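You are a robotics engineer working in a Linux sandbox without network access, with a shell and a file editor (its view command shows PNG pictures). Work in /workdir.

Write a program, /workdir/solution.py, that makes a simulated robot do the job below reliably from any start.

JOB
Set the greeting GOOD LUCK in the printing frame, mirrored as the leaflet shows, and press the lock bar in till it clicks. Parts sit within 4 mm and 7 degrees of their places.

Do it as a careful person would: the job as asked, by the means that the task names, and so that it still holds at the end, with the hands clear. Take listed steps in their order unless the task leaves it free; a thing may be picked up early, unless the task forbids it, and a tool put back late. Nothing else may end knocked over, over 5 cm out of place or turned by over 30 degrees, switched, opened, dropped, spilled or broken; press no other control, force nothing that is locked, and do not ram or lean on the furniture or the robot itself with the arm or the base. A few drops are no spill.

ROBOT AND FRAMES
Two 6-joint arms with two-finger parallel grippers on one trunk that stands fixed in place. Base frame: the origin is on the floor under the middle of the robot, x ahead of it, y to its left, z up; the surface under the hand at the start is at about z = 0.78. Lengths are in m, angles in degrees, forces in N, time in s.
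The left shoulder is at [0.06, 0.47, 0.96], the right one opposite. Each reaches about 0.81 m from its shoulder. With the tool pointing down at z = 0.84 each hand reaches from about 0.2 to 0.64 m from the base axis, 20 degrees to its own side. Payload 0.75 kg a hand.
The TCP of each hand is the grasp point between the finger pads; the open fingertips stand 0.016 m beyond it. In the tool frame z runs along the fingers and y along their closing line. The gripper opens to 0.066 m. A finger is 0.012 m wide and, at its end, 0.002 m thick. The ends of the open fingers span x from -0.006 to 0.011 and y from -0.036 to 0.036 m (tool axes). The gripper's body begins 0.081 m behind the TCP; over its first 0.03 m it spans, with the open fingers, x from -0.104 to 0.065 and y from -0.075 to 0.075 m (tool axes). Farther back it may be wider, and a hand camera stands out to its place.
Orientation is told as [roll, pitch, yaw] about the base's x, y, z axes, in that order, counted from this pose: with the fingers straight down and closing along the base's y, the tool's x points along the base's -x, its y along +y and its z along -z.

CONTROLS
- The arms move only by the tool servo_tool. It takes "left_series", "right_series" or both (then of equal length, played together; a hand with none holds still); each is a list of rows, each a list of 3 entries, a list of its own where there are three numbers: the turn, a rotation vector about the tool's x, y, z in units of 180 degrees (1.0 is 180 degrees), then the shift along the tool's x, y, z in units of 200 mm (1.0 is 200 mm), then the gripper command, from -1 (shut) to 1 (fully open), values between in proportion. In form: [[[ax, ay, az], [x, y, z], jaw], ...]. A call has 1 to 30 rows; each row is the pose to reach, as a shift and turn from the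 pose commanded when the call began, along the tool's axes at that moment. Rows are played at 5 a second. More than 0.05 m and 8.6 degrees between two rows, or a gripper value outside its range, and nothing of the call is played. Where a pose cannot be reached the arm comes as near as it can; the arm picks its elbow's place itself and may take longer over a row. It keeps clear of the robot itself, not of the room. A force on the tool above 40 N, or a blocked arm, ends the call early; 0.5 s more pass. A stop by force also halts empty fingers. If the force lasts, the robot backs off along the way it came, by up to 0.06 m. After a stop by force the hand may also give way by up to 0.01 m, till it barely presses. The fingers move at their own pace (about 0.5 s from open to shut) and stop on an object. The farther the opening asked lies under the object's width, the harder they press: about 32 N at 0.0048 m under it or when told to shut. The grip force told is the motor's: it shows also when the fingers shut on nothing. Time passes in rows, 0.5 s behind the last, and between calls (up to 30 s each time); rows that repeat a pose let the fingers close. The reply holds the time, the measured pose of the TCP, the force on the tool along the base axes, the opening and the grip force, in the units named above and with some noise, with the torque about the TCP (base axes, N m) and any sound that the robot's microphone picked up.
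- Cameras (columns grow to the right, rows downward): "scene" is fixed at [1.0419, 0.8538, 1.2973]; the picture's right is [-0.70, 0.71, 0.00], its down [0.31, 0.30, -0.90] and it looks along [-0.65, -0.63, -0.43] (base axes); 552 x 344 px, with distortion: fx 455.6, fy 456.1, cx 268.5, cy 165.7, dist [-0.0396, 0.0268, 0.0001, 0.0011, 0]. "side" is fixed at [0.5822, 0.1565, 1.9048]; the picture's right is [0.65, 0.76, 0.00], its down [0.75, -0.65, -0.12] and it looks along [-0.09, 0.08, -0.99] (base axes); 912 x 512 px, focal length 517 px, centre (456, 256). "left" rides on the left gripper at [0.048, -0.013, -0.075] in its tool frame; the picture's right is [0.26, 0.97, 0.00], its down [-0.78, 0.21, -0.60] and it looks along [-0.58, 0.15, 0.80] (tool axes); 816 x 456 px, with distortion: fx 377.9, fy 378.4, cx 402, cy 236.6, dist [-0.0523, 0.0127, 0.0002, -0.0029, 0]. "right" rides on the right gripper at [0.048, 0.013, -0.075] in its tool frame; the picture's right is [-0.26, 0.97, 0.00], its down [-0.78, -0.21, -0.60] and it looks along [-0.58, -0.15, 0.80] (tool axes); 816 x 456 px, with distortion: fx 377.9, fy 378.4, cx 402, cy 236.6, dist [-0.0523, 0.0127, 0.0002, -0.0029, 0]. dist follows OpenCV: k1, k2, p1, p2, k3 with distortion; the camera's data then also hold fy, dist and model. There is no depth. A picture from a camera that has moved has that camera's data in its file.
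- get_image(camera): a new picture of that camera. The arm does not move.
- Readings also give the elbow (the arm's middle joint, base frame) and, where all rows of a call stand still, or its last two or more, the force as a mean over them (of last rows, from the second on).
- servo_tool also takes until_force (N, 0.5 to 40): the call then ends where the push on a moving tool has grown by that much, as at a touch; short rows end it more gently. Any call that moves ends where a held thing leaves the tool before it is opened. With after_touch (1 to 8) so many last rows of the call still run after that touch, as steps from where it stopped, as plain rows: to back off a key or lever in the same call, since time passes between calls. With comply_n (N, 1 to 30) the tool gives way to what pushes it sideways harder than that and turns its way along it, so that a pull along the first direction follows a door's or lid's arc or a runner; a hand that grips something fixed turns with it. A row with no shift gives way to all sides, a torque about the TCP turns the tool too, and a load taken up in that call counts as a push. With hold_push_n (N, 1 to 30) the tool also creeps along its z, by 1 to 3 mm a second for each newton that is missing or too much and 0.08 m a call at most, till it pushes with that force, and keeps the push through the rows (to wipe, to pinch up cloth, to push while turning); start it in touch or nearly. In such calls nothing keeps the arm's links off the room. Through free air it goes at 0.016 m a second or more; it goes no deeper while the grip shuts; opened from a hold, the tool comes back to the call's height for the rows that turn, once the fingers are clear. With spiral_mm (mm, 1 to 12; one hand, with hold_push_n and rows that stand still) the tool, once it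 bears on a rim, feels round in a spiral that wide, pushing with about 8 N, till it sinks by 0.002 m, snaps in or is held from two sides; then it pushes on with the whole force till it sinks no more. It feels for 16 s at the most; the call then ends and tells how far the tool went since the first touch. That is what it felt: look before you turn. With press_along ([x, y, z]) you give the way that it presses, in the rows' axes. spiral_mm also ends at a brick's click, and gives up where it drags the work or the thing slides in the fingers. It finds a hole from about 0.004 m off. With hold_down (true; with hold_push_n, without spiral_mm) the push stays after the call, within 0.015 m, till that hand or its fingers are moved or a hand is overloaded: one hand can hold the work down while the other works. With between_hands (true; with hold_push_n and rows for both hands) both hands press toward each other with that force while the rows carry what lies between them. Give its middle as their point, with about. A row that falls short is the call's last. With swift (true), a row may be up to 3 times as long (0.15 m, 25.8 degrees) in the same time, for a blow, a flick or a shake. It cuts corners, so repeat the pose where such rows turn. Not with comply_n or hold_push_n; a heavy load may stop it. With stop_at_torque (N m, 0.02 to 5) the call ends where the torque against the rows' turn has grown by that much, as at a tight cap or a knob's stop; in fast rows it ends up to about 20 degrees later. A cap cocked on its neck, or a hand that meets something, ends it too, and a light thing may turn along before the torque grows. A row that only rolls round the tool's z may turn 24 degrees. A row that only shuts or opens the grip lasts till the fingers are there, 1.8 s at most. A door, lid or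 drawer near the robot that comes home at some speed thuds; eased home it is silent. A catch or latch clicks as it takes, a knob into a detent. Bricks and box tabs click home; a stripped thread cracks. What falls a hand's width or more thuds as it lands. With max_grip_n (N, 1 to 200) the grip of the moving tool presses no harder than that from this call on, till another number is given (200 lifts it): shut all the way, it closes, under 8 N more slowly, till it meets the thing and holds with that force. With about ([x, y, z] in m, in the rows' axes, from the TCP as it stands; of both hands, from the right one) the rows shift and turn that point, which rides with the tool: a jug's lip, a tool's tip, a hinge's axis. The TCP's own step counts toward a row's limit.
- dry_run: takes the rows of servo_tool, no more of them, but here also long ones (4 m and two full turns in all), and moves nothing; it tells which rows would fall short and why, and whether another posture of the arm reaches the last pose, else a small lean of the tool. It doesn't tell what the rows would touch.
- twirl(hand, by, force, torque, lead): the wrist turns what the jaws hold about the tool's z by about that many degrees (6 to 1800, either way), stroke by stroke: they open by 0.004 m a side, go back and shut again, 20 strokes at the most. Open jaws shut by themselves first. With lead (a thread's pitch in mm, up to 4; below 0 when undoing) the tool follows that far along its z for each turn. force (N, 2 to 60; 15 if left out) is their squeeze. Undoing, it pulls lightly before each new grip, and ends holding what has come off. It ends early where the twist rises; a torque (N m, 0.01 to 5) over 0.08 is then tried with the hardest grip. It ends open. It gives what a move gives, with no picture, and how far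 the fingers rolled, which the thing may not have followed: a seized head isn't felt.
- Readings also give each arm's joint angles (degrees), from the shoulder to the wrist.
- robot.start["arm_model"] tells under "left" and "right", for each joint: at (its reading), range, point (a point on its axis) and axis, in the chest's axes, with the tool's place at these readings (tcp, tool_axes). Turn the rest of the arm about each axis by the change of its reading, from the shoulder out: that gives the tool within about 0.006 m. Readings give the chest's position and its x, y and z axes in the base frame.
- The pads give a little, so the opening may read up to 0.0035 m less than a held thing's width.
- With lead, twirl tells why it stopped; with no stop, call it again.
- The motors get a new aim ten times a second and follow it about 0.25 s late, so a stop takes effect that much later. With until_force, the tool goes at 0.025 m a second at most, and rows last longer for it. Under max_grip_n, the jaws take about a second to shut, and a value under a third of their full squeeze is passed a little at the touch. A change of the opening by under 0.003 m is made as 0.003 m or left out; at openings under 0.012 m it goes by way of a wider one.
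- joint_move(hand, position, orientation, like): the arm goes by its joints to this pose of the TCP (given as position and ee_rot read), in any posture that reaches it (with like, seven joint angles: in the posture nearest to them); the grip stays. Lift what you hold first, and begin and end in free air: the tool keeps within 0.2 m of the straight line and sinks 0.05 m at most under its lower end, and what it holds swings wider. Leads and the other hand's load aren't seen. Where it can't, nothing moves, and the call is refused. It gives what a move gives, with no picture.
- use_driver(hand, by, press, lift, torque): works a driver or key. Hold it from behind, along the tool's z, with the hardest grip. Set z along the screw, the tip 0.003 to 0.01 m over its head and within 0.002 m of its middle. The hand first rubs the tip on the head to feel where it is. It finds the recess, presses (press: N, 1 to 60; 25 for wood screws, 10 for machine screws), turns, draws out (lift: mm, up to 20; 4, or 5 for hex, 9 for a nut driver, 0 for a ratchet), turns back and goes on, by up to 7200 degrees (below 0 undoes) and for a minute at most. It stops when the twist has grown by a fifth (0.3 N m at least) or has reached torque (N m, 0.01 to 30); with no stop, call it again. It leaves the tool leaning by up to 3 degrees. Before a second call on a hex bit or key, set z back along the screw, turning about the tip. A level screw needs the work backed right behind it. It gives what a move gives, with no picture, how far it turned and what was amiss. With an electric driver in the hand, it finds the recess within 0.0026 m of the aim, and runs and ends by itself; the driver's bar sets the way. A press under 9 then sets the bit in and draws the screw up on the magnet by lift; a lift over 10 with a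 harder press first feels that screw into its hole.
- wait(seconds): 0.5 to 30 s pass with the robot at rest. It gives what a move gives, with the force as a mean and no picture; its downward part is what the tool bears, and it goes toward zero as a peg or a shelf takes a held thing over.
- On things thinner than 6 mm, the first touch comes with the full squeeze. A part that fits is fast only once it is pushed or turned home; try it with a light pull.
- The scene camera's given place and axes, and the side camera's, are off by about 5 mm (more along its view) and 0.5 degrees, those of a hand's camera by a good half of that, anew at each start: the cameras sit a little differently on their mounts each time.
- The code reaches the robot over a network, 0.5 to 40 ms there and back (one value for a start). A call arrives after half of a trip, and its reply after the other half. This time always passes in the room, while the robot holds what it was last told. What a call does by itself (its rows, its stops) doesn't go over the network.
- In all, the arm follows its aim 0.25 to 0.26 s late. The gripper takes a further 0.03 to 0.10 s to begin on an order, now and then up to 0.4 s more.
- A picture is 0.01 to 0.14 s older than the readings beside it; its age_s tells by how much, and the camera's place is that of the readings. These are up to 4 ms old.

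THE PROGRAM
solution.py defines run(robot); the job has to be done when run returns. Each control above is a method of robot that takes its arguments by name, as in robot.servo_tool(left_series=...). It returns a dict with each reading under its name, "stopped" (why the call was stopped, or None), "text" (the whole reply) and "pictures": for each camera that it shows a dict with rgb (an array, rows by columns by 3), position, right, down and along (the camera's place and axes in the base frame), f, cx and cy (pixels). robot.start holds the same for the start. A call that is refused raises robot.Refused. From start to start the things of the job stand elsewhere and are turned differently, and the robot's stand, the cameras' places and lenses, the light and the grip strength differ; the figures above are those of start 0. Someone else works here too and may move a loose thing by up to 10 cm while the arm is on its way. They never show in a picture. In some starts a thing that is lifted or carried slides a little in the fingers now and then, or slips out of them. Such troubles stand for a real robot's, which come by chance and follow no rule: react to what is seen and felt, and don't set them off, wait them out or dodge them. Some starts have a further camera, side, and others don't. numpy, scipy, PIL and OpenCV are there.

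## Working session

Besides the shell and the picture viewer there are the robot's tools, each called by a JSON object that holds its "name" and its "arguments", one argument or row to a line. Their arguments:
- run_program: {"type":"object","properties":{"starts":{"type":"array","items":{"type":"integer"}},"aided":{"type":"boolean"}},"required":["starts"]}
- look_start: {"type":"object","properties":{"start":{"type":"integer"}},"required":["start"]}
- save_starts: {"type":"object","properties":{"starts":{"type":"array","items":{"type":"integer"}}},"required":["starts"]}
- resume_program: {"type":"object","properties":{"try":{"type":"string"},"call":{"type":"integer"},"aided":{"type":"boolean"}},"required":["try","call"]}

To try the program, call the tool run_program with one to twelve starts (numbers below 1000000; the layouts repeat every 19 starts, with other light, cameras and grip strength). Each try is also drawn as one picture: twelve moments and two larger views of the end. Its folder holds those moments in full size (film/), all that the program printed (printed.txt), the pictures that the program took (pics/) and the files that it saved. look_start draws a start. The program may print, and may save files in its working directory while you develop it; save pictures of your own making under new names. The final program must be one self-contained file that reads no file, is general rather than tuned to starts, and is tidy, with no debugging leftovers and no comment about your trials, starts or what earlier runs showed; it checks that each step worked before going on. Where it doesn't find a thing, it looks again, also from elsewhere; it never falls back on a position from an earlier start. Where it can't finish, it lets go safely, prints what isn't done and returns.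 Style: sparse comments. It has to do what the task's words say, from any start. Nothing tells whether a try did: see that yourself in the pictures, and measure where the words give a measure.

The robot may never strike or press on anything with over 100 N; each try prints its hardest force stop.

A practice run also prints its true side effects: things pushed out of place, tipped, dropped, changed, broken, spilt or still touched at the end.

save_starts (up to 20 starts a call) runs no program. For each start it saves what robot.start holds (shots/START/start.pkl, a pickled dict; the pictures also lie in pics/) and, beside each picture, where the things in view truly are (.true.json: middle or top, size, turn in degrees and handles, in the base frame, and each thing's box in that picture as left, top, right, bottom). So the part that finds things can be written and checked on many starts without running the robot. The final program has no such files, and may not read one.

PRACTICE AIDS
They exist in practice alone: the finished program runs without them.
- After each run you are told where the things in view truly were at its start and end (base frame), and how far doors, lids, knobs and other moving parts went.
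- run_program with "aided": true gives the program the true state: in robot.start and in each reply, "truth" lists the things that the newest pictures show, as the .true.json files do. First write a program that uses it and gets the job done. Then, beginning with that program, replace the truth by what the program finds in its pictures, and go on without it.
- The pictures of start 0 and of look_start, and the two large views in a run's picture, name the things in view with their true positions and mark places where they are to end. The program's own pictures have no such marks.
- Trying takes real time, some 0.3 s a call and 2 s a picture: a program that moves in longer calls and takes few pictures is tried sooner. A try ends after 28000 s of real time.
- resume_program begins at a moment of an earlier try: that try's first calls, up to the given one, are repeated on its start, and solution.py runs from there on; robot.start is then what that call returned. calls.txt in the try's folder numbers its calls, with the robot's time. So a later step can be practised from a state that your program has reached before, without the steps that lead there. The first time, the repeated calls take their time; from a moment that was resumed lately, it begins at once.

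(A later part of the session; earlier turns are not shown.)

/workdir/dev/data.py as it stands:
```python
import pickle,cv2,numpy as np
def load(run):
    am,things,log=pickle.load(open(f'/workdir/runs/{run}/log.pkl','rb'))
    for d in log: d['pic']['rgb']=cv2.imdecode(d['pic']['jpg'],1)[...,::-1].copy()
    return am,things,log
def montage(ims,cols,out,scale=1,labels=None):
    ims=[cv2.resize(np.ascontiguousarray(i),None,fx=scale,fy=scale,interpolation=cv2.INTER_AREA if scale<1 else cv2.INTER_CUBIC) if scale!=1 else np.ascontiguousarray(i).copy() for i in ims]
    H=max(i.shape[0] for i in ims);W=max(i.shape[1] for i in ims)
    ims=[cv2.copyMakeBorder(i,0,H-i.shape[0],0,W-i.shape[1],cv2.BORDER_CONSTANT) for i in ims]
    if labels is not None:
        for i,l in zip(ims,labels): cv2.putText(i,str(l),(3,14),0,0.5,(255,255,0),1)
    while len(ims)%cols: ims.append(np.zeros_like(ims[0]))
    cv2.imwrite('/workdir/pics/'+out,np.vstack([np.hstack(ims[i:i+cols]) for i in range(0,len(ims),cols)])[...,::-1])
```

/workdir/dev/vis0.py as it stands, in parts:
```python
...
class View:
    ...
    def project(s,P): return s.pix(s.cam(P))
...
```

{"name": "run_program", "arguments": {
  "starts": [0,2,3,4,6,8,9,10,11,12],
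  "aided": true
}}

```text
start 0: the program ran to its end; ended at 145 s after 68 calls; force stops 0; side effects: none; picture: runs/009_start0/film.png
truly, at the start (base frame, m): printing frame middle [0.382, 0.0, 0.797], turned -90.0 degrees; letter g block middle [0.265, -0.238, 0.801], turned 112.0 degrees; letter o block middle [0.364, -0.151, 0.801], turned 165.0 degrees; letter o block middle [0.266, 0.006, 0.801], turned 129.0 degrees; letter d block middle [0.486, 0.024, 0.791], turned 0.0 degrees; letter l block middle [0.278, 0.08, 0.801], turned -152.0 degrees; letter u block middle [0.366, 0.117, 0.801], turned -89.0 degrees; letter c block middle [0.344, 0.232, 0.801], turned 72.0 degrees; letter k block middle [0.277, -0.111, 0.801], turned -147.0 degrees; spacer bar middle [0.473, 0.104, 0.788], turned 93.0 degrees; lock bar middle [0.462, -0.092, 0.797], turned 178.0 degrees; letter t block middle [0.351, 0.153, 0.801], turned -83.0 degrees; letter q block middle [0.287, 0.153, 0.801], turned -98.0 degrees; project board middle [0.347, 0.0, 0.784], turned -90.0 degrees; letter p block middle [0.415, -0.213, 0.801], turned -88.0 degrees; card offcut middle [0.566, 0.137, 0.783], its own corners [[0.578, 0.181, 0.783], [0.522, 0.125, 0.783], [0.554, 0.093, 0.783], [0.61, 0.15, 0.783]], 100% lying open
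truly, at the end (base frame, m): printing frame middle [0.382, 0.0, 0.797], turned -90.0 degrees; letter g block middle [0.265, -0.238, 0.801], turned 112.0 degrees; letter o block middle [0.364, -0.151, 0.801], turned 165.0 degrees; letter o block middle [0.266, 0.006, 0.801], turned 129.0 degrees; letter d block middle [0.486, 0.024, 0.791], turned 0.0 degrees; letter l block middle [0.278, 0.08, 0.801], turned -152.0 degrees; letter u block middle [0.366, 0.117, 0.801], turned -89.0 degrees; letter c block middle [0.344, 0.232, 0.801], turned 72.0 degrees; letter k block middle [0.277, -0.111, 0.801], turned -147.0 degrees; spacer bar middle [0.473, 0.104, 0.788], turned 93.0 degrees; lock bar middle [0.462, -0.092, 0.797], turned 178.0 degrees; leaflet middle [0.352, 0.508, 0.913], turned -93.0 degrees; letter q block middle [0.287, 0.153, 0.801], turned -98.0 degrees; letter p block middle [0.415, -0.213, 0.801], turned -88.0 degrees; letter t block middle [0.351, 0.153, 0.801], turned -83.0 degrees
cpu 3 calls 69 pics 26

start 2: the program ran to its end; ended at 148 s after 68 calls; force stops 0; side effects: none; picture: runs/009_start2/film.png
truly, at the start (base frame, m): printing frame middle [0.475, -0.008, 0.797], turned 113.0 degrees; letter g block middle [0.583, -0.124, 0.793], turned 103.0 degrees; letter o block middle [0.538, 0.112, 0.801], turned 107.0 degrees; letter o block middle [0.412, 0.147, 0.801], turned -107.0 degrees; letter d block middle [0.463, -0.132, 0.801], turned 86.0 degrees; letter l block middle [0.496, 0.122, 0.801], turned -101.0 degrees; letter u block middle [0.47, 0.251, 0.801], turned 120.0 degrees; letter c block middle [0.563, 0.253, 0.797], turned 134.0 degrees; letter k block middle [0.373, -0.014, 0.801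], turned -71.0 degrees; spacer bar middle [0.369, 0.099, 0.797], turned -88.0 degrees; lock bar middle [0.433, -0.177, 0.798], turned 168.0 degrees; letter q block middle [0.382, 0.19, 0.801], turned -98.0 degrees; letter t block middle [0.446, 0.19, 0.801], turned -83.0 degrees; project board middle [0.441, 0.037, 0.784], turned -90.0 degrees; letter p block middle [0.508, -0.177, 0.801], turned -88.0 degrees; card offcut middle [0.666, 0.187, 0.783], its own corners [[0.678, 0.231, 0.783], [0.622, 0.175, 0.783], [0.654, 0.143, 0.783], [0.71, 0.2, 0.783]], 100% lying open
truly, at the end (base frame, m): printing frame middle [0.475, -0.008, 0.797], turned 113.0 degrees; letter g block middle [0.583, -0.124, 0.793], turned 103.0 degrees; letter o block middle [0.538, 0.112, 0.801], turned 107.0 degrees; letter o block middle [0.412, 0.147, 0.801], turned -107.0 degrees; letter d block middle [0.463, -0.132, 0.801], turned 86.0 degrees; letter l block middle [0.496, 0.122, 0.801], turned -101.0 degrees; letter u block middle [0.47, 0.251, 0.801], turned 120.0 degrees; letter c block middle [0.563, 0.253, 0.797], turned 134.0 degrees; letter k block middle [0.373, -0.014, 0.801], turned -71.0 degrees; spacer bar middle [0.369, 0.099, 0.797], turned -88.0 degrees; lock bar middle [0.433, -0.177, 0.798], turned 168.0 degrees; leaflet middle [0.454, 0.553, 0.913], turned -84.0 degrees; letter q block middle [0.382, 0.19, 0.801], turned -98.0 degrees; letter t block middle [0.446, 0.19, 0.801], turned -83.0 degrees
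cpu 3 calls 69 pics 26

start 3: the program ran to its end; ended at 146 s after 68 calls; force stops 0; side effects: none; picture: runs/009_start3/film.png
truly, at the start (base frame, m): printing frame middle [0.487, 0.032, 0.797], turned -91.0 degrees; letter g block middle [0.556, -0.056, 0.801], turned 6.0 degrees; letter o block middle [0.342, -0.139, 0.801], turned 102.0 degrees; letter o block middle [0.383, 0.24, 0.801], turned -124.0 degrees; letter d block middle [0.376, -0.02, 0.801], turned -116.0 degrees; letter l block middle [0.318, 0.164, 0.79], turned 143.0 degrees; letter u block middle [0.586, 0.026, 0.792], turned -9.0 degrees; letter c block middle [0.492, 0.247, 0.801], turned -146.0 degrees; letter k block middle [0.384, -0.143, 0.801], turned 168.0 degrees; spacer bar middle [0.381, 0.096, 0.797], turned -89.0 degrees; lock bar middle [0.433, -0.187, 0.798], turned 166.0 degrees; letter q block middle [0.395, 0.187, 0.801], turned -99.0 degrees; letter p block middle [0.516, -0.182, 0.801], turned -89.0 degrees; letter t block middle [0.459, 0.185, 0.801], turned -84.0 degrees; project board middle [0.452, 0.033, 0.784], turned -91.0 degrees; card offcut middle [0.666, 0.187, 0.783], its own corners [[0.678, 0.231, 0.783], [0.622, 0.175, 0.783], [0.654, 0.143, 0.783], [0.71, 0.2, 0.783]], 100% lying open
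truly, at the end (base frame, m): printing frame middle [0.487, 0.032, 0.797], turned -91.0 degrees; letter g block middle [0.556, -0.056, 0.801], turned 6.0 degrees; letter o block middle [0.342, -0.139, 0.801], turned 102.0 degrees; letter o block middle [0.383, 0.24, 0.801], turned -124.0 degrees; letter d block middle [0.376, -0.02, 0.801], turned -116.0 degrees; letter l block middle [0.318, 0.164, 0.79], turned 143.0 degrees; letter u block middle [0.586, 0.026, 0.792], turned -9.0 degrees; letter c block middle [0.492, 0.247, 0.801], turned -146.0 degrees; letter k block middle [0.384, -0.143, 0.801], turned 168.0 degrees; spacer bar middle [0.381, 0.096, 0.797], turned -89.0 degrees; lock bar middle [0.433, -0.187, 0.798], turned 166.0 degrees; leaflet middle [0.457, 0.536, 0.913], turned -94.0 degrees; letter q block middle [0.395, 0.187, 0.801], turned -99.0 degrees; letter t block middle [0.459, 0.185, 0.801], turned -84.0 degrees
truly, parts that move: spray button slides from 0 (shut) to 6 (open) mm: -0 at the start, -0 to -0 on the way, -0 at the end
cpu 3 calls 69 pics 26

start 4: the program ran to its end; ended at 146 s after 68 calls; force stops 0; side effects: none; picture: runs/009_start4/film.png
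truly, at the start (base frame, m): printing frame middle [0.46, 0.135, 0.797], turned -18.0 degrees; letter g block middle [0.33, -0.156, 0.801], turned 40.0 degrees; letter o block middle [0.35, -0.002, 0.801], turned 65.0 degrees; letter o block middle [0.39, 0.29, 0.801], turned 28.0 degrees; letter d block middle [0.262, -0.148, 0.801], turned -32.0 degrees; letter l block middle [0.26, 0.264, 0.801], turned 92.0 degrees; letter u block middle [0.436, 0.03, 0.801], turned -37.0 degrees; letter c block middle [0.258, 0.142, 0.801], turned 25.0 degrees; letter k block middle [0.366, -0.078, 0.801], turned -115.0 degrees; spacer bar middle [0.3, 0.196, 0.797], turned -25.0 degrees; lock bar middle [0.304, 0.091, 0.798], turned 96.0 degrees; letter t block middle [0.37, 0.244, 0.801], turned -87.0 degrees; letter q block middle [0.307, 0.249, 0.801], turned -102.0 degrees; project board middle [0.356, 0.092, 0.784], turned -94.0 degrees; card offcut middle [0.566, 0.237, 0.783], its own corners [[0.578, 0.281, 0.783], [0.522, 0.225, 0.783], [0.554, 0.193, 0.783], [0.61, 0.25, 0.783]], 100% lying open; letter p block middle [0.41, -0.125, 0.801], turned -92.0 degrees
truly, at the end (base frame, m): printing frame middle [0.46, 0.135, 0.797], turned -18.0 degrees; letter g block middle [0.33, -0.156, 0.801], turned 40.0 degrees; letter o block middle [0.35, -0.002, 0.801], turned 65.0 degrees; letter o block middle [0.39, 0.29, 0.801], turned 28.0 degrees; letter d block middle [0.262, -0.148, 0.801], turned -32.0 degrees; letter l block middle [0.26, 0.264, 0.801], turned 92.0 degrees; letter u block middle [0.436, 0.03, 0.801], turned -37.0 degrees; letter c block middle [0.258, 0.142, 0.801], turned 25.0 degrees; letter k block middle [0.366, -0.078, 0.801], turned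 -115.0 degrees; spacer bar middle [0.3, 0.196, 0.797], turned -25.0 degrees; lock bar middle [0.304, 0.091, 0.798], turned 96.0 degrees; letter q block middle [0.307, 0.249, 0.801], turned -102.0 degrees; leaflet middle [0.381, 0.598, 0.913], turned -88.0 degrees; letter t block middle [0.37, 0.244, 0.801], turned -87.0 degrees
truly, parts that move: spray button slides from 0 (shut) to 6 (open) mm: -0 at the start, -0 to -0 on the way, -0 at the end
cpu 3 calls 69 pics 26

start 6: the program ran to its end; ended at 145 s after 68 calls; force stops 0; side effects: none; picture: runs/009_start6/film.png
truly, at the start (base frame, m): printing frame middle [0.413, 0.021, 0.797], turned 5.0 degrees; letter g block middle [0.474, -0.222, 0.791], turned 148.0 degrees; letter o block middle [0.305, -0.037, 0.801], turned 75.0 degrees; letter o block middle [0.408, 0.272, 0.801], turned 115.0 degrees; letter d block middle [0.468, 0.124, 0.801], turned 24.0 degrees; letter l block middle [0.298, 0.26, 0.801], turned 71.0 degrees; letter u block middle [0.421, 0.151, 0.801], turned 103.0 degrees; letter c block middle [0.359, 0.292, 0.801], turned -22.0 degrees; letter k block middle [0.472, -0.102, 0.801], turned 148.0 degrees; spacer bar middle [0.33, 0.138, 0.797], turned -68.0 degrees; lock bar middle [0.319, -0.195, 0.797], turned 139.0 degrees; letter q block middle [0.337, 0.212, 0.801], turned -98.0 degrees; letter t block middle [0.401, 0.212, 0.801], turned -83.0 degrees; project board middle [0.396, 0.059, 0.784], turned -90.0 degrees; letter p block middle [0.463, -0.155, 0.801], turned -88.0 degrees; card offcut middle [0.616, 0.187, 0.783], its own corners [[0.628, 0.231, 0.783], [0.572, 0.175, 0.783], [0.604, 0.143, 0.783], [0.66, 0.2, 0.783]], 100%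 lying open
truly, at the end (base frame, m): printing frame middle [0.413, 0.021, 0.797], turned 5.0 degrees; letter g block middle [0.474, -0.222, 0.791], turned 148.0 degrees; letter o block middle [0.305, -0.037, 0.801], turned 75.0 degrees; letter o block middle [0.408, 0.272, 0.801], turned 115.0 degrees; letter d block middle [0.468, 0.124, 0.801], turned 24.0 degrees; letter l block middle [0.298, 0.26, 0.801], turned 71.0 degrees; letter u block middle [0.421, 0.151, 0.801], turned 103.0 degrees; letter c block middle [0.359, 0.292, 0.801], turned -22.0 degrees; letter k block middle [0.472, -0.102, 0.801], turned 148.0 degrees; spacer bar middle [0.33, 0.138, 0.797], turned -68.0 degrees; lock bar middle [0.319, -0.195, 0.797], turned 139.0 degrees; leaflet middle [0.414, 0.54, 0.913], turned -91.0 degrees; letter q block middle [0.337, 0.212, 0.801], turned -98.0 degrees; letter t block middle [0.401, 0.212, 0.801], turned -83.0 degrees
cpu 3 calls 69 pics 26

start 8: the program ran to its end; ended at 147 s after 68 calls; force stops 0; side effects: none; picture: runs/009_start8/film.png
truly, at the start (base frame, m): printing frame middle [0.513, -0.057, 0.796], turned -82.0 degrees; letter g block middle [0.414, -0.148, 0.801], turned 132.0 degrees; letter o block middle [0.522, -0.335, 0.795], turned 91.0 degrees; letter o block middle [0.435, 0.107, 0.801], turned 88.0 degrees; letter d block middle [0.38, -0.001, 0.801], turned -155.0 degrees; letter l block middle [0.42, -0.053, 0.801], turned -3.0 degrees; letter u block middle [0.431, -0.204, 0.801], turned -50.0 degrees; letter c block middle [0.477, -0.204, 0.801], turned -153.0 degrees; letter k block middle [0.353, -0.367, 0.795], turned -164.0 degrees; spacer bar middle [0.341, -0.271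, 0.797], turned -92.0 degrees; lock bar middle [0.296, -0.217, 0.798], turned -76.0 degrees; letter q block middle [0.337, 0.053, 0.801], turned -98.0 degrees; letter t block middle [0.401, 0.053, 0.801], turned -83.0 degrees; project board middle [0.397, -0.1, 0.784], turned -90.0 degrees; letter p block middle [0.465, -0.313, 0.801], turned -88.0 degrees; card offcut middle [0.616, 0.037, 0.783], its own corners [[0.628, 0.081, 0.783], [0.572, 0.025, 0.783], [0.604, -0.007, 0.783], [0.66, 0.05, 0.783]], 100% lying open
truly, at the end (base frame, m): printing frame middle [0.513, -0.057, 0.796], turned -82.0 degrees; letter g block middle [0.414, -0.148, 0.801], turned 132.0 degrees; letter o block middle [0.522, -0.335, 0.795], turned 91.0 degrees; letter o block middle [0.435, 0.107, 0.801], turned 88.0 degrees; letter d block middle [0.38, -0.001, 0.801], turned -155.0 degrees; letter l block middle [0.42, -0.053, 0.801], turned -3.0 degrees; letter u block middle [0.431, -0.204, 0.801], turned -50.0 degrees; letter c block middle [0.477, -0.204, 0.801], turned -153.0 degrees; letter k block middle [0.353, -0.367, 0.795], turned -164.0 degrees; spacer bar middle [0.341, -0.271, 0.797], turned -92.0 degrees; lock bar middle [0.296, -0.217, 0.798], turned -76.0 degrees; leaflet middle [0.402, 0.384, 0.913], turned -90.0 degrees; letter p block middle [0.465, -0.313, 0.801], turned -88.0 degrees
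cpu 3 calls 69 pics 26

start 9: the program ran to its end; ended at 145 s after 68 calls; force stops 0; side effects: none; picture: runs/009_start9/film.png
truly, at the start (base frame, m): printing frame middle [0.407, 0.05, 0.797], turned -76.0 degrees; letter g block middle [0.38, -0.157, 0.801], turned 174.0 degrees; letter o block middle [0.36, 0.159, 0.801], turned 144.0 degrees; letter o block middle [0.375, 0.336, 0.801], turned 153.0 degrees; letter d block middle [0.379, -0.05, 0.801], turned -168.0 degrees; letter l block middle [0.422, 0.196, 0.801], turned -47.0 degrees; letter u block middle [0.486, 0.194, 0.792], turned 162.0 degrees; letter c block middle [0.257, 0.303, 0.801], turned -75.0 degrees; letter k block middle [0.355, -0.108, 0.801], turned -38.0 degrees; spacer bar middle [0.279, 0.161, 0.797], turned 12.0 degrees; lock bar middle [0.286, 0.026, 0.8], turned -91.0 degrees; letter t block middle [0.356, 0.243, 0.801], turned -81.0 degrees; letter q block middle [0.292, 0.241, 0.801], turned -96.0 degrees; project board middle [0.356, 0.09, 0.784], turned -88.0 degrees; letter p block middle [0.431, -0.121, 0.801], turned -86.0 degrees; card offcut middle [0.566, 0.237, 0.783], its own corners [[0.578, 0.281, 0.783], [0.522, 0.225, 0.783], [0.554, 0.193, 0.783], [0.61, 0.25, 0.783]], 100% lying open
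truly, at the end (base frame, m): printing frame middle [0.407, 0.05, 0.797], turned -76.0 degrees; letter g block middle [0.38, -0.157, 0.801], turned 174.0 degrees; letter o block middle [0.36, 0.159, 0.801], turned 144.0 degrees; letter o block middle [0.375, 0.336, 0.801], turned 153.0 degrees; letter d block middle [0.379, -0.05, 0.801], turned -168.0 degrees; letter l block middle [0.422, 0.196, 0.801], turned -47.0 degrees; letter u block middle [0.486, 0.194, 0.792], turned 162.0 degrees; letter c block middle [0.257, 0.303, 0.801], turned -75.0 degrees; letter k block middle [0.355, -0.108, 0.801], turned -38.0 degrees; spacer bar middle [0.279, 0.161, 0.797], turned 12.0 degrees; lock bar middle [0.286, 0.026, 0.8], turned -91.0 degrees; letter q block middle [0.292, 0.241, 0.801], turned -96.0 degrees; leaflet middle [0.352, 0.626, 0.913], turned -84.0 degrees; letter t block middle [0.356, 0.243, 0.801], turned -81.0 degrees
truly, parts that move: spray button slides from 0 (shut) to 6 (open) mm: -0 at the start, -0 to -0 on the way, -0 at the end
cpu 3 calls 69 pics 26

start 10: the program ran to its end; ended at 142 s after 68 calls; force stops 0; side effects: none; picture: runs/009_start10/film.png
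truly, at the start (base frame, m): printing frame middle [0.465, 0.059, 0.796], turned 102.0 degrees; letter g block middle [0.265, -0.142, 0.801], turned -11.0 degrees; letter o block middle [0.48, -0.206, 0.791], turned 150.0 degrees; letter o block middle [0.367, -0.048, 0.801], turned -73.0 degrees; letter d block middle [0.485, 0.172, 0.791], turned -43.0 degrees; letter l block middle [0.411, 0.194, 0.801], turned -8.0 degrees; letter u block middle [0.36, 0.054, 0.801], turned 83.0 degrees; letter c block middle [0.456, 0.228, 0.801], turned 22.0 degrees; letter k block middle [0.483, -0.097, 0.792], turned 152.0 degrees; spacer bar middle [0.272, 0.269, 0.797], turned -175.0 degrees; lock bar middle [0.323, -0.075, 0.798], turned 101.0 degrees; letter t block middle [0.351, 0.203, 0.801], turned -83.0 degrees; letter q block middle [0.287, 0.203, 0.801], turned -98.0 degrees; project board middle [0.347, 0.05, 0.784], turned -90.0 degrees; letter p block middle [0.415, -0.163, 0.801], turned -88.0 degrees; card offcut middle [0.566, 0.187, 0.783], its own corners [[0.578, 0.231, 0.783], [0.522, 0.175, 0.783], [0.554, 0.143, 0.783], [0.61, 0.2, 0.783]], 100% lying open
truly, at the end (base frame, m): printing frame middle [0.465, 0.059, 0.796], turned 102.0 degrees; letter g block middle [0.265, -0.142, 0.801], turned -11.0 degrees; letter o block middle [0.48, -0.206, 0.791], turned 150.0 degrees; letter o block middle [0.367, -0.048, 0.801], turned -73.0 degrees; letter d block middle [0.485, 0.172, 0.791], turned -43.0 degrees; letter l block middle [0.411, 0.194, 0.801], turned -8.0 degrees; letter u block middle [0.36, 0.054, 0.801], turned 83.0 degrees; letter c block middle [0.456, 0.228, 0.801], turned 22.0 degrees; letter k block middle [0.483, -0.097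, 0.792], turned 152.0 degrees; spacer bar middle [0.272, 0.269, 0.797], turned -175.0 degrees; lock bar middle [0.323, -0.075, 0.798], turned 101.0 degrees; leaflet middle [0.36, 0.546, 0.913], turned -93.0 degrees; letter q block middle [0.287, 0.203, 0.801], turned -98.0 degrees; letter t block middle [0.351, 0.203, 0.801], turned -83.0 degrees; letter p block middle [0.415, -0.163, 0.801], turned -88.0 degrees
cpu 3 calls 69 pics 26

start 11: the program ran to its end; ended at 144 s after 68 calls; force stops 0; side effects: none; picture: runs/009_start11/film.png
truly, at the start (base frame, m): printing frame middle [0.434, 0.119, 0.797], turned 56.0 degrees; letter g block middle [0.364, -0.004, 0.801], turned -130.0 degrees; letter o block middle [0.362, -0.149, 0.801], turned 152.0 degrees; letter o block middle [0.311, 0.291, 0.801], turned 104.0 degrees; letter d block middle [0.365, -0.085, 0.801], turned 10.0 degrees; letter l block middle [0.323, 0.331, 0.801], turned 170.0 degrees; letter u block middle [0.331, 0.184, 0.801], turned 172.0 degrees; letter c block middle [0.384, 0.317, 0.801], turned 69.0 degrees; letter k block middle [0.455, -0.063, 0.801], turned -27.0 degrees; spacer bar middle [0.279, 0.152, 0.797], turned -89.0 degrees; lock bar middle [0.273, -0.162, 0.798], turned 113.0 degrees; letter p block middle [0.413, -0.126, 0.801], turned -89.0 degrees; project board middle [0.35, 0.089, 0.784], turned -91.0 degrees; letter q block middle [0.294, 0.243, 0.801], turned -99.0 degrees; letter t block middle [0.358, 0.242, 0.801], turned -84.0 degrees; paper towel middle [0.62, -0.104, 0.784], its own corners [[0.525, -0.026, 0.785], [0.512, -0.163, 0.784], [0.716, -0.183, 0.785], [0.729, -0.046, 0.787]], 100% lying open
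truly, at the end (base frame, m): printing frame middle [0.434, 0.119, 0.797], turned 56.0 degrees; letter g block middle [0.364, -0.004, 0.801], turned -130.0 degrees; letter o block middle [0.362, -0.149, 0.801], turned 152.0 degrees; letter o block middle [0.311, 0.291, 0.801], turned 104.0 degrees; letter d block middle [0.365, -0.085, 0.801], turned 10.0 degrees; letter l block middle [0.323, 0.331, 0.801], turned 170.0 degrees; letter u block middle [0.331, 0.184, 0.801], turned 172.0 degrees; letter c block middle [0.384, 0.317, 0.801], turned 69.0 degrees; letter k block middle [0.455, -0.063, 0.801], turned -27.0 degrees; spacer bar middle [0.279, 0.152, 0.797], turned -89.0 degrees; lock bar middle [0.273, -0.162, 0.798], turned 113.0 degrees; letter q block middle [0.294, 0.243, 0.801], turned -99.0 degrees; leaflet middle [0.37, 0.627, 0.913], turned -86.0 degrees; letter t block middle [0.358, 0.242, 0.801], turned -84.0 degrees
cpu 3 calls 69 pics 26

start 12: the program ran to its end; ended at 147 s after 68 calls; force stops 0; side effects: none; picture: runs/009_start12/film.png
truly, at the start (base frame, m): printing frame middle [0.409, 0.054, 0.797], turned -89.0 degrees; letter g block middle [0.401, -0.043, 0.801], turned 137.0 degrees; letter o block middle [0.347, -0.175, 0.801], turned -32.0 degrees; letter o block middle [0.341, -0.058, 0.801], turned -162.0 degrees; letter d block middle [0.307, -0.006, 0.801], turned 6.0 degrees; letter l block middle [0.432, 0.282, 0.801], turned 3.0 degrees; letter u block middle [0.292, 0.225, 0.801], turned -97.0 degrees; letter c block middle [0.485, 0.162, 0.801], turned -9.0 degrees; letter k block middle [0.502, -0.099, 0.801], turned 58.0 degrees; spacer bar middle [0.396, 0.144, 0.797],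 turned -7.0 degrees; lock bar middle [0.512, 0.072, 0.796], turned -118.0 degrees; letter q block middle [0.333, 0.203, 0.801], turned -97.0 degrees; letter p block middle [0.467, -0.161, 0.801], turned -87.0 degrees; letter t block middle [0.397, 0.204, 0.801], turned -82.0 degrees; project board middle [0.396, 0.051, 0.784], turned -89.0 degrees; card offcut middle [0.616, 0.187, 0.783], its own corners [[0.628, 0.231, 0.783], [0.572, 0.175, 0.783], [0.604, 0.143, 0.783], [0.66, 0.2, 0.783]], 100% lying open
truly, at the end (base frame, m): printing frame middle [0.409, 0.054, 0.797], turned -89.0 degrees; letter g block middle [0.401, -0.043, 0.801], turned 137.0 degrees; letter o block middle [0.347, -0.175, 0.801], turned -32.0 degrees; letter o block middle [0.341, -0.058, 0.801], turned -162.0 degrees; letter d block middle [0.307, -0.006, 0.801], turned 6.0 degrees; letter l block middle [0.432, 0.282, 0.801], turned 3.0 degrees; letter u block middle [0.292, 0.225, 0.801], turned -97.0 degrees; letter c block middle [0.485, 0.162, 0.801], turned -9.0 degrees; letter k block middle [0.502, -0.099, 0.801], turned 58.0 degrees; spacer bar middle [0.396, 0.144, 0.797], turned -7.0 degrees; lock bar middle [0.512, 0.072, 0.796], turned -118.0 degrees; leaflet middle [0.395, 0.537, 0.913], turned -93.0 degrees; letter q block middle [0.333, 0.203, 0.801], turned -97.0 degrees; letter t block middle [0.397, 0.204, 0.801], turned -82.0 degrees
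cpu 3 calls 69 pics 26
```

```bash
cd /workdir/dev; cat > gl1.py <<'E'
import pickle,cv2,numpy as np
from data import *
from vis0 import View
out={}
for run in('006_start9','006_start4'):
    am,th,log=load(run);views,bodies,p=pickle.load(open(f'{run}_lin.pkl','rb'))[:3]
    log=[d for d in log if d['tag']!='jaw'] if len(views)!=len(log) else log
    print(len(log),len(views),type(bodies[0]),bodies[0] if run=='006_start9' else '',{k:round(v*1000,2) for k,v in p.items()})
    for d,vv in zip(log,views):
        if run=='006_start4' and d['hand']=='right': continue
        v=View(d['pic'],d['hand'],0);v.R,v.t=vv[0],vv[1]
        for nm,R,t in bodies:
            if len(nm)>1: continue
            e=v.t-t-[0,0,.023];dist=np.linalg.norm(e)
            if e[2]/dist<.9: continue
            g=(np.arange(280)-139.5)*1e-4;x,y=np.meshgrid(g,-g);P=np.stack([x,y,x*0+.0233],-1)@R.T+t
            uv=v.project(P).astype(np.float32)
            if cv2.remap(v.free.astype(np.uint8),uv[...,0],uv[...,1],0).min()==0: continue
            out.setdefault(nm,[]).append((e[2]/dist,dist,cv2.remap(v.rgb,uv[...,0],uv[...,1],cv2.INTER_CUBIC)))
pickle.dump(out,open('glyphs.pkl','wb'))
ims=[]
for nm,L in sorted(out.items()):
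    L.sort(key=lambda a:-a[0]+a[1]*.3);print(nm,len(L),np.round([l[0] for l in L[:4]],3),np.round([l[1] for l in L[:4]],2))
    im=np.mean([l[2] for l in L[:3]],0).astype(np.uint8).copy()
    for i in range(-12,13,4):
        for j in range(-12,13,4): cv2.circle(im,(140+10*i,140+10*j),1,(255,0,0),-1)
    ims.append(im)
montage(ims,5,'m.png',1.15)
E
OMP_NUM_THREADS=1 python3 gl1.py
```

```text
64 64 <class 'tuple'> ('frame', array([[ 2.49008762e-01,  9.68501232e-01, -1.87978846e-05],
       [-9.68501225e-01,  2.49008762e-01,  1.14594829e-04],
       [ 1.15666071e-04, -1.03293421e-05,  9.99999993e-01]]), array([0.40767527, 0.05050169, 0.78899949])) {'bw': 500.0, 'bh': 220.0, 'fw': np.float64(115.23), 'fh': np.float64(109.87), 'fz': np.float64(15.69), 'iw': np.float64(91.85), 'ih': np.float64(86.4), 'floor': np.float64(4.83), 'sw': np.float64(80.19), 'sh': np.float64(5.96), 'sz': np.float64(16.11), 'sy': np.float64(49.11), 'spw': np.float64(90.11), 'sph': np.float64(15.71), 'spz': np.float64(15.77), 'lw': np.float64(89.9), 'lh': np.float64(17.7), 'lz': np.float64(11.1), 'kw': np.float64(27.33), 'kh': np.float64(10.9), 'kz': np.float64(21.72), 'rx': np.float64(30.06), 'rr': np.float64(3.03), 'rz': np.float64(11.27), 'bd': np.float64(25.33), 'bz': np.float64(20.99), 'wg': np.float64(22.37), 'wo': np.float64(22.87), 'wd': np.float64(21.43), 'wl': np.float64(19.36), 'wu': np.float64(24.0), 'wc': np.float64(21.68), 'wk': np.float64(24.86), 'wt': np.float64(20.83), 'wq': np.float64(23.87), 'wp': np.float64(20.45)}
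60 60 <class 'tuple'>  {'bw': 500.0, 'bh': 220.0, 'fw': np.float64(115.43), 'fh': np.float64(109.95), 'fz': np.float64(15.63), 'iw': np.float64(91.85), 'ih': np.float64(86.51), 'floor': np.float64(4.59), 'sw': np.float64(80.2), 'sh': np.float64(6.0), 'sz': np.float64(16.12), 'sy': np.float64(49.03), 'spw': np.float64(90.17), 'sph': np.float64(15.73), 'spz': np.float64(15.57), 'lw': np.float64(90.0), 'lh': np.float64(18.0), 'lz': np.float64(12.0), 'kw': np.float64(28.0), 'kh': np.float64(12.0), 'kz': np.float64(22.0), 'rx': np.float64(30.0), 'rr': np.float64(3.0), 'rz': np.float64(12.2), 'bd': np.float64(25.29), 'bz': np.float64(20.9), 'wg': np.float64(22.28), 'wo': np.float64(22.96), 'wd': np.float64(21.51), 'wl': np.float64(19.48), 'wu': np.float64(23.37), 'wc': np.float64(21.81), 'wk': np.float64(24.93), 'wt': np.float64(20.89), 'wq': np.float64(23.98), 'wp': np.float64(20.3)}
c 4 [0.992 0.991 0.95  0.944] [0.12 0.13 0.12 0.27]
d 6 [0.992 0.99  0.992 0.936] [0.12 0.13 0.27 0.12]
g 4 [0.992 0.989 0.941 0.921] [0.12 0.13 0.12 0.13]
k 4 [0.991 0.989 0.94  0.908] [0.12 0.13 0.12 0.14]
l 7 [0.994 0.992 0.978 0.944] [0.14 0.13 0.23 0.13]
o 13 [0.993 0.992 0.996 0.999] [0.13 0.13 0.21 0.25]
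p 4 [0.992 0.99  0.935 0.902] [0.12 0.13 0.12 0.12]
q 3 [0.996 0.933 0.937] [0.13 0.17 0.26]
t 7 [0.992 0.992 0.962 0.958] [0.13 0.13 0.26 0.26]
```

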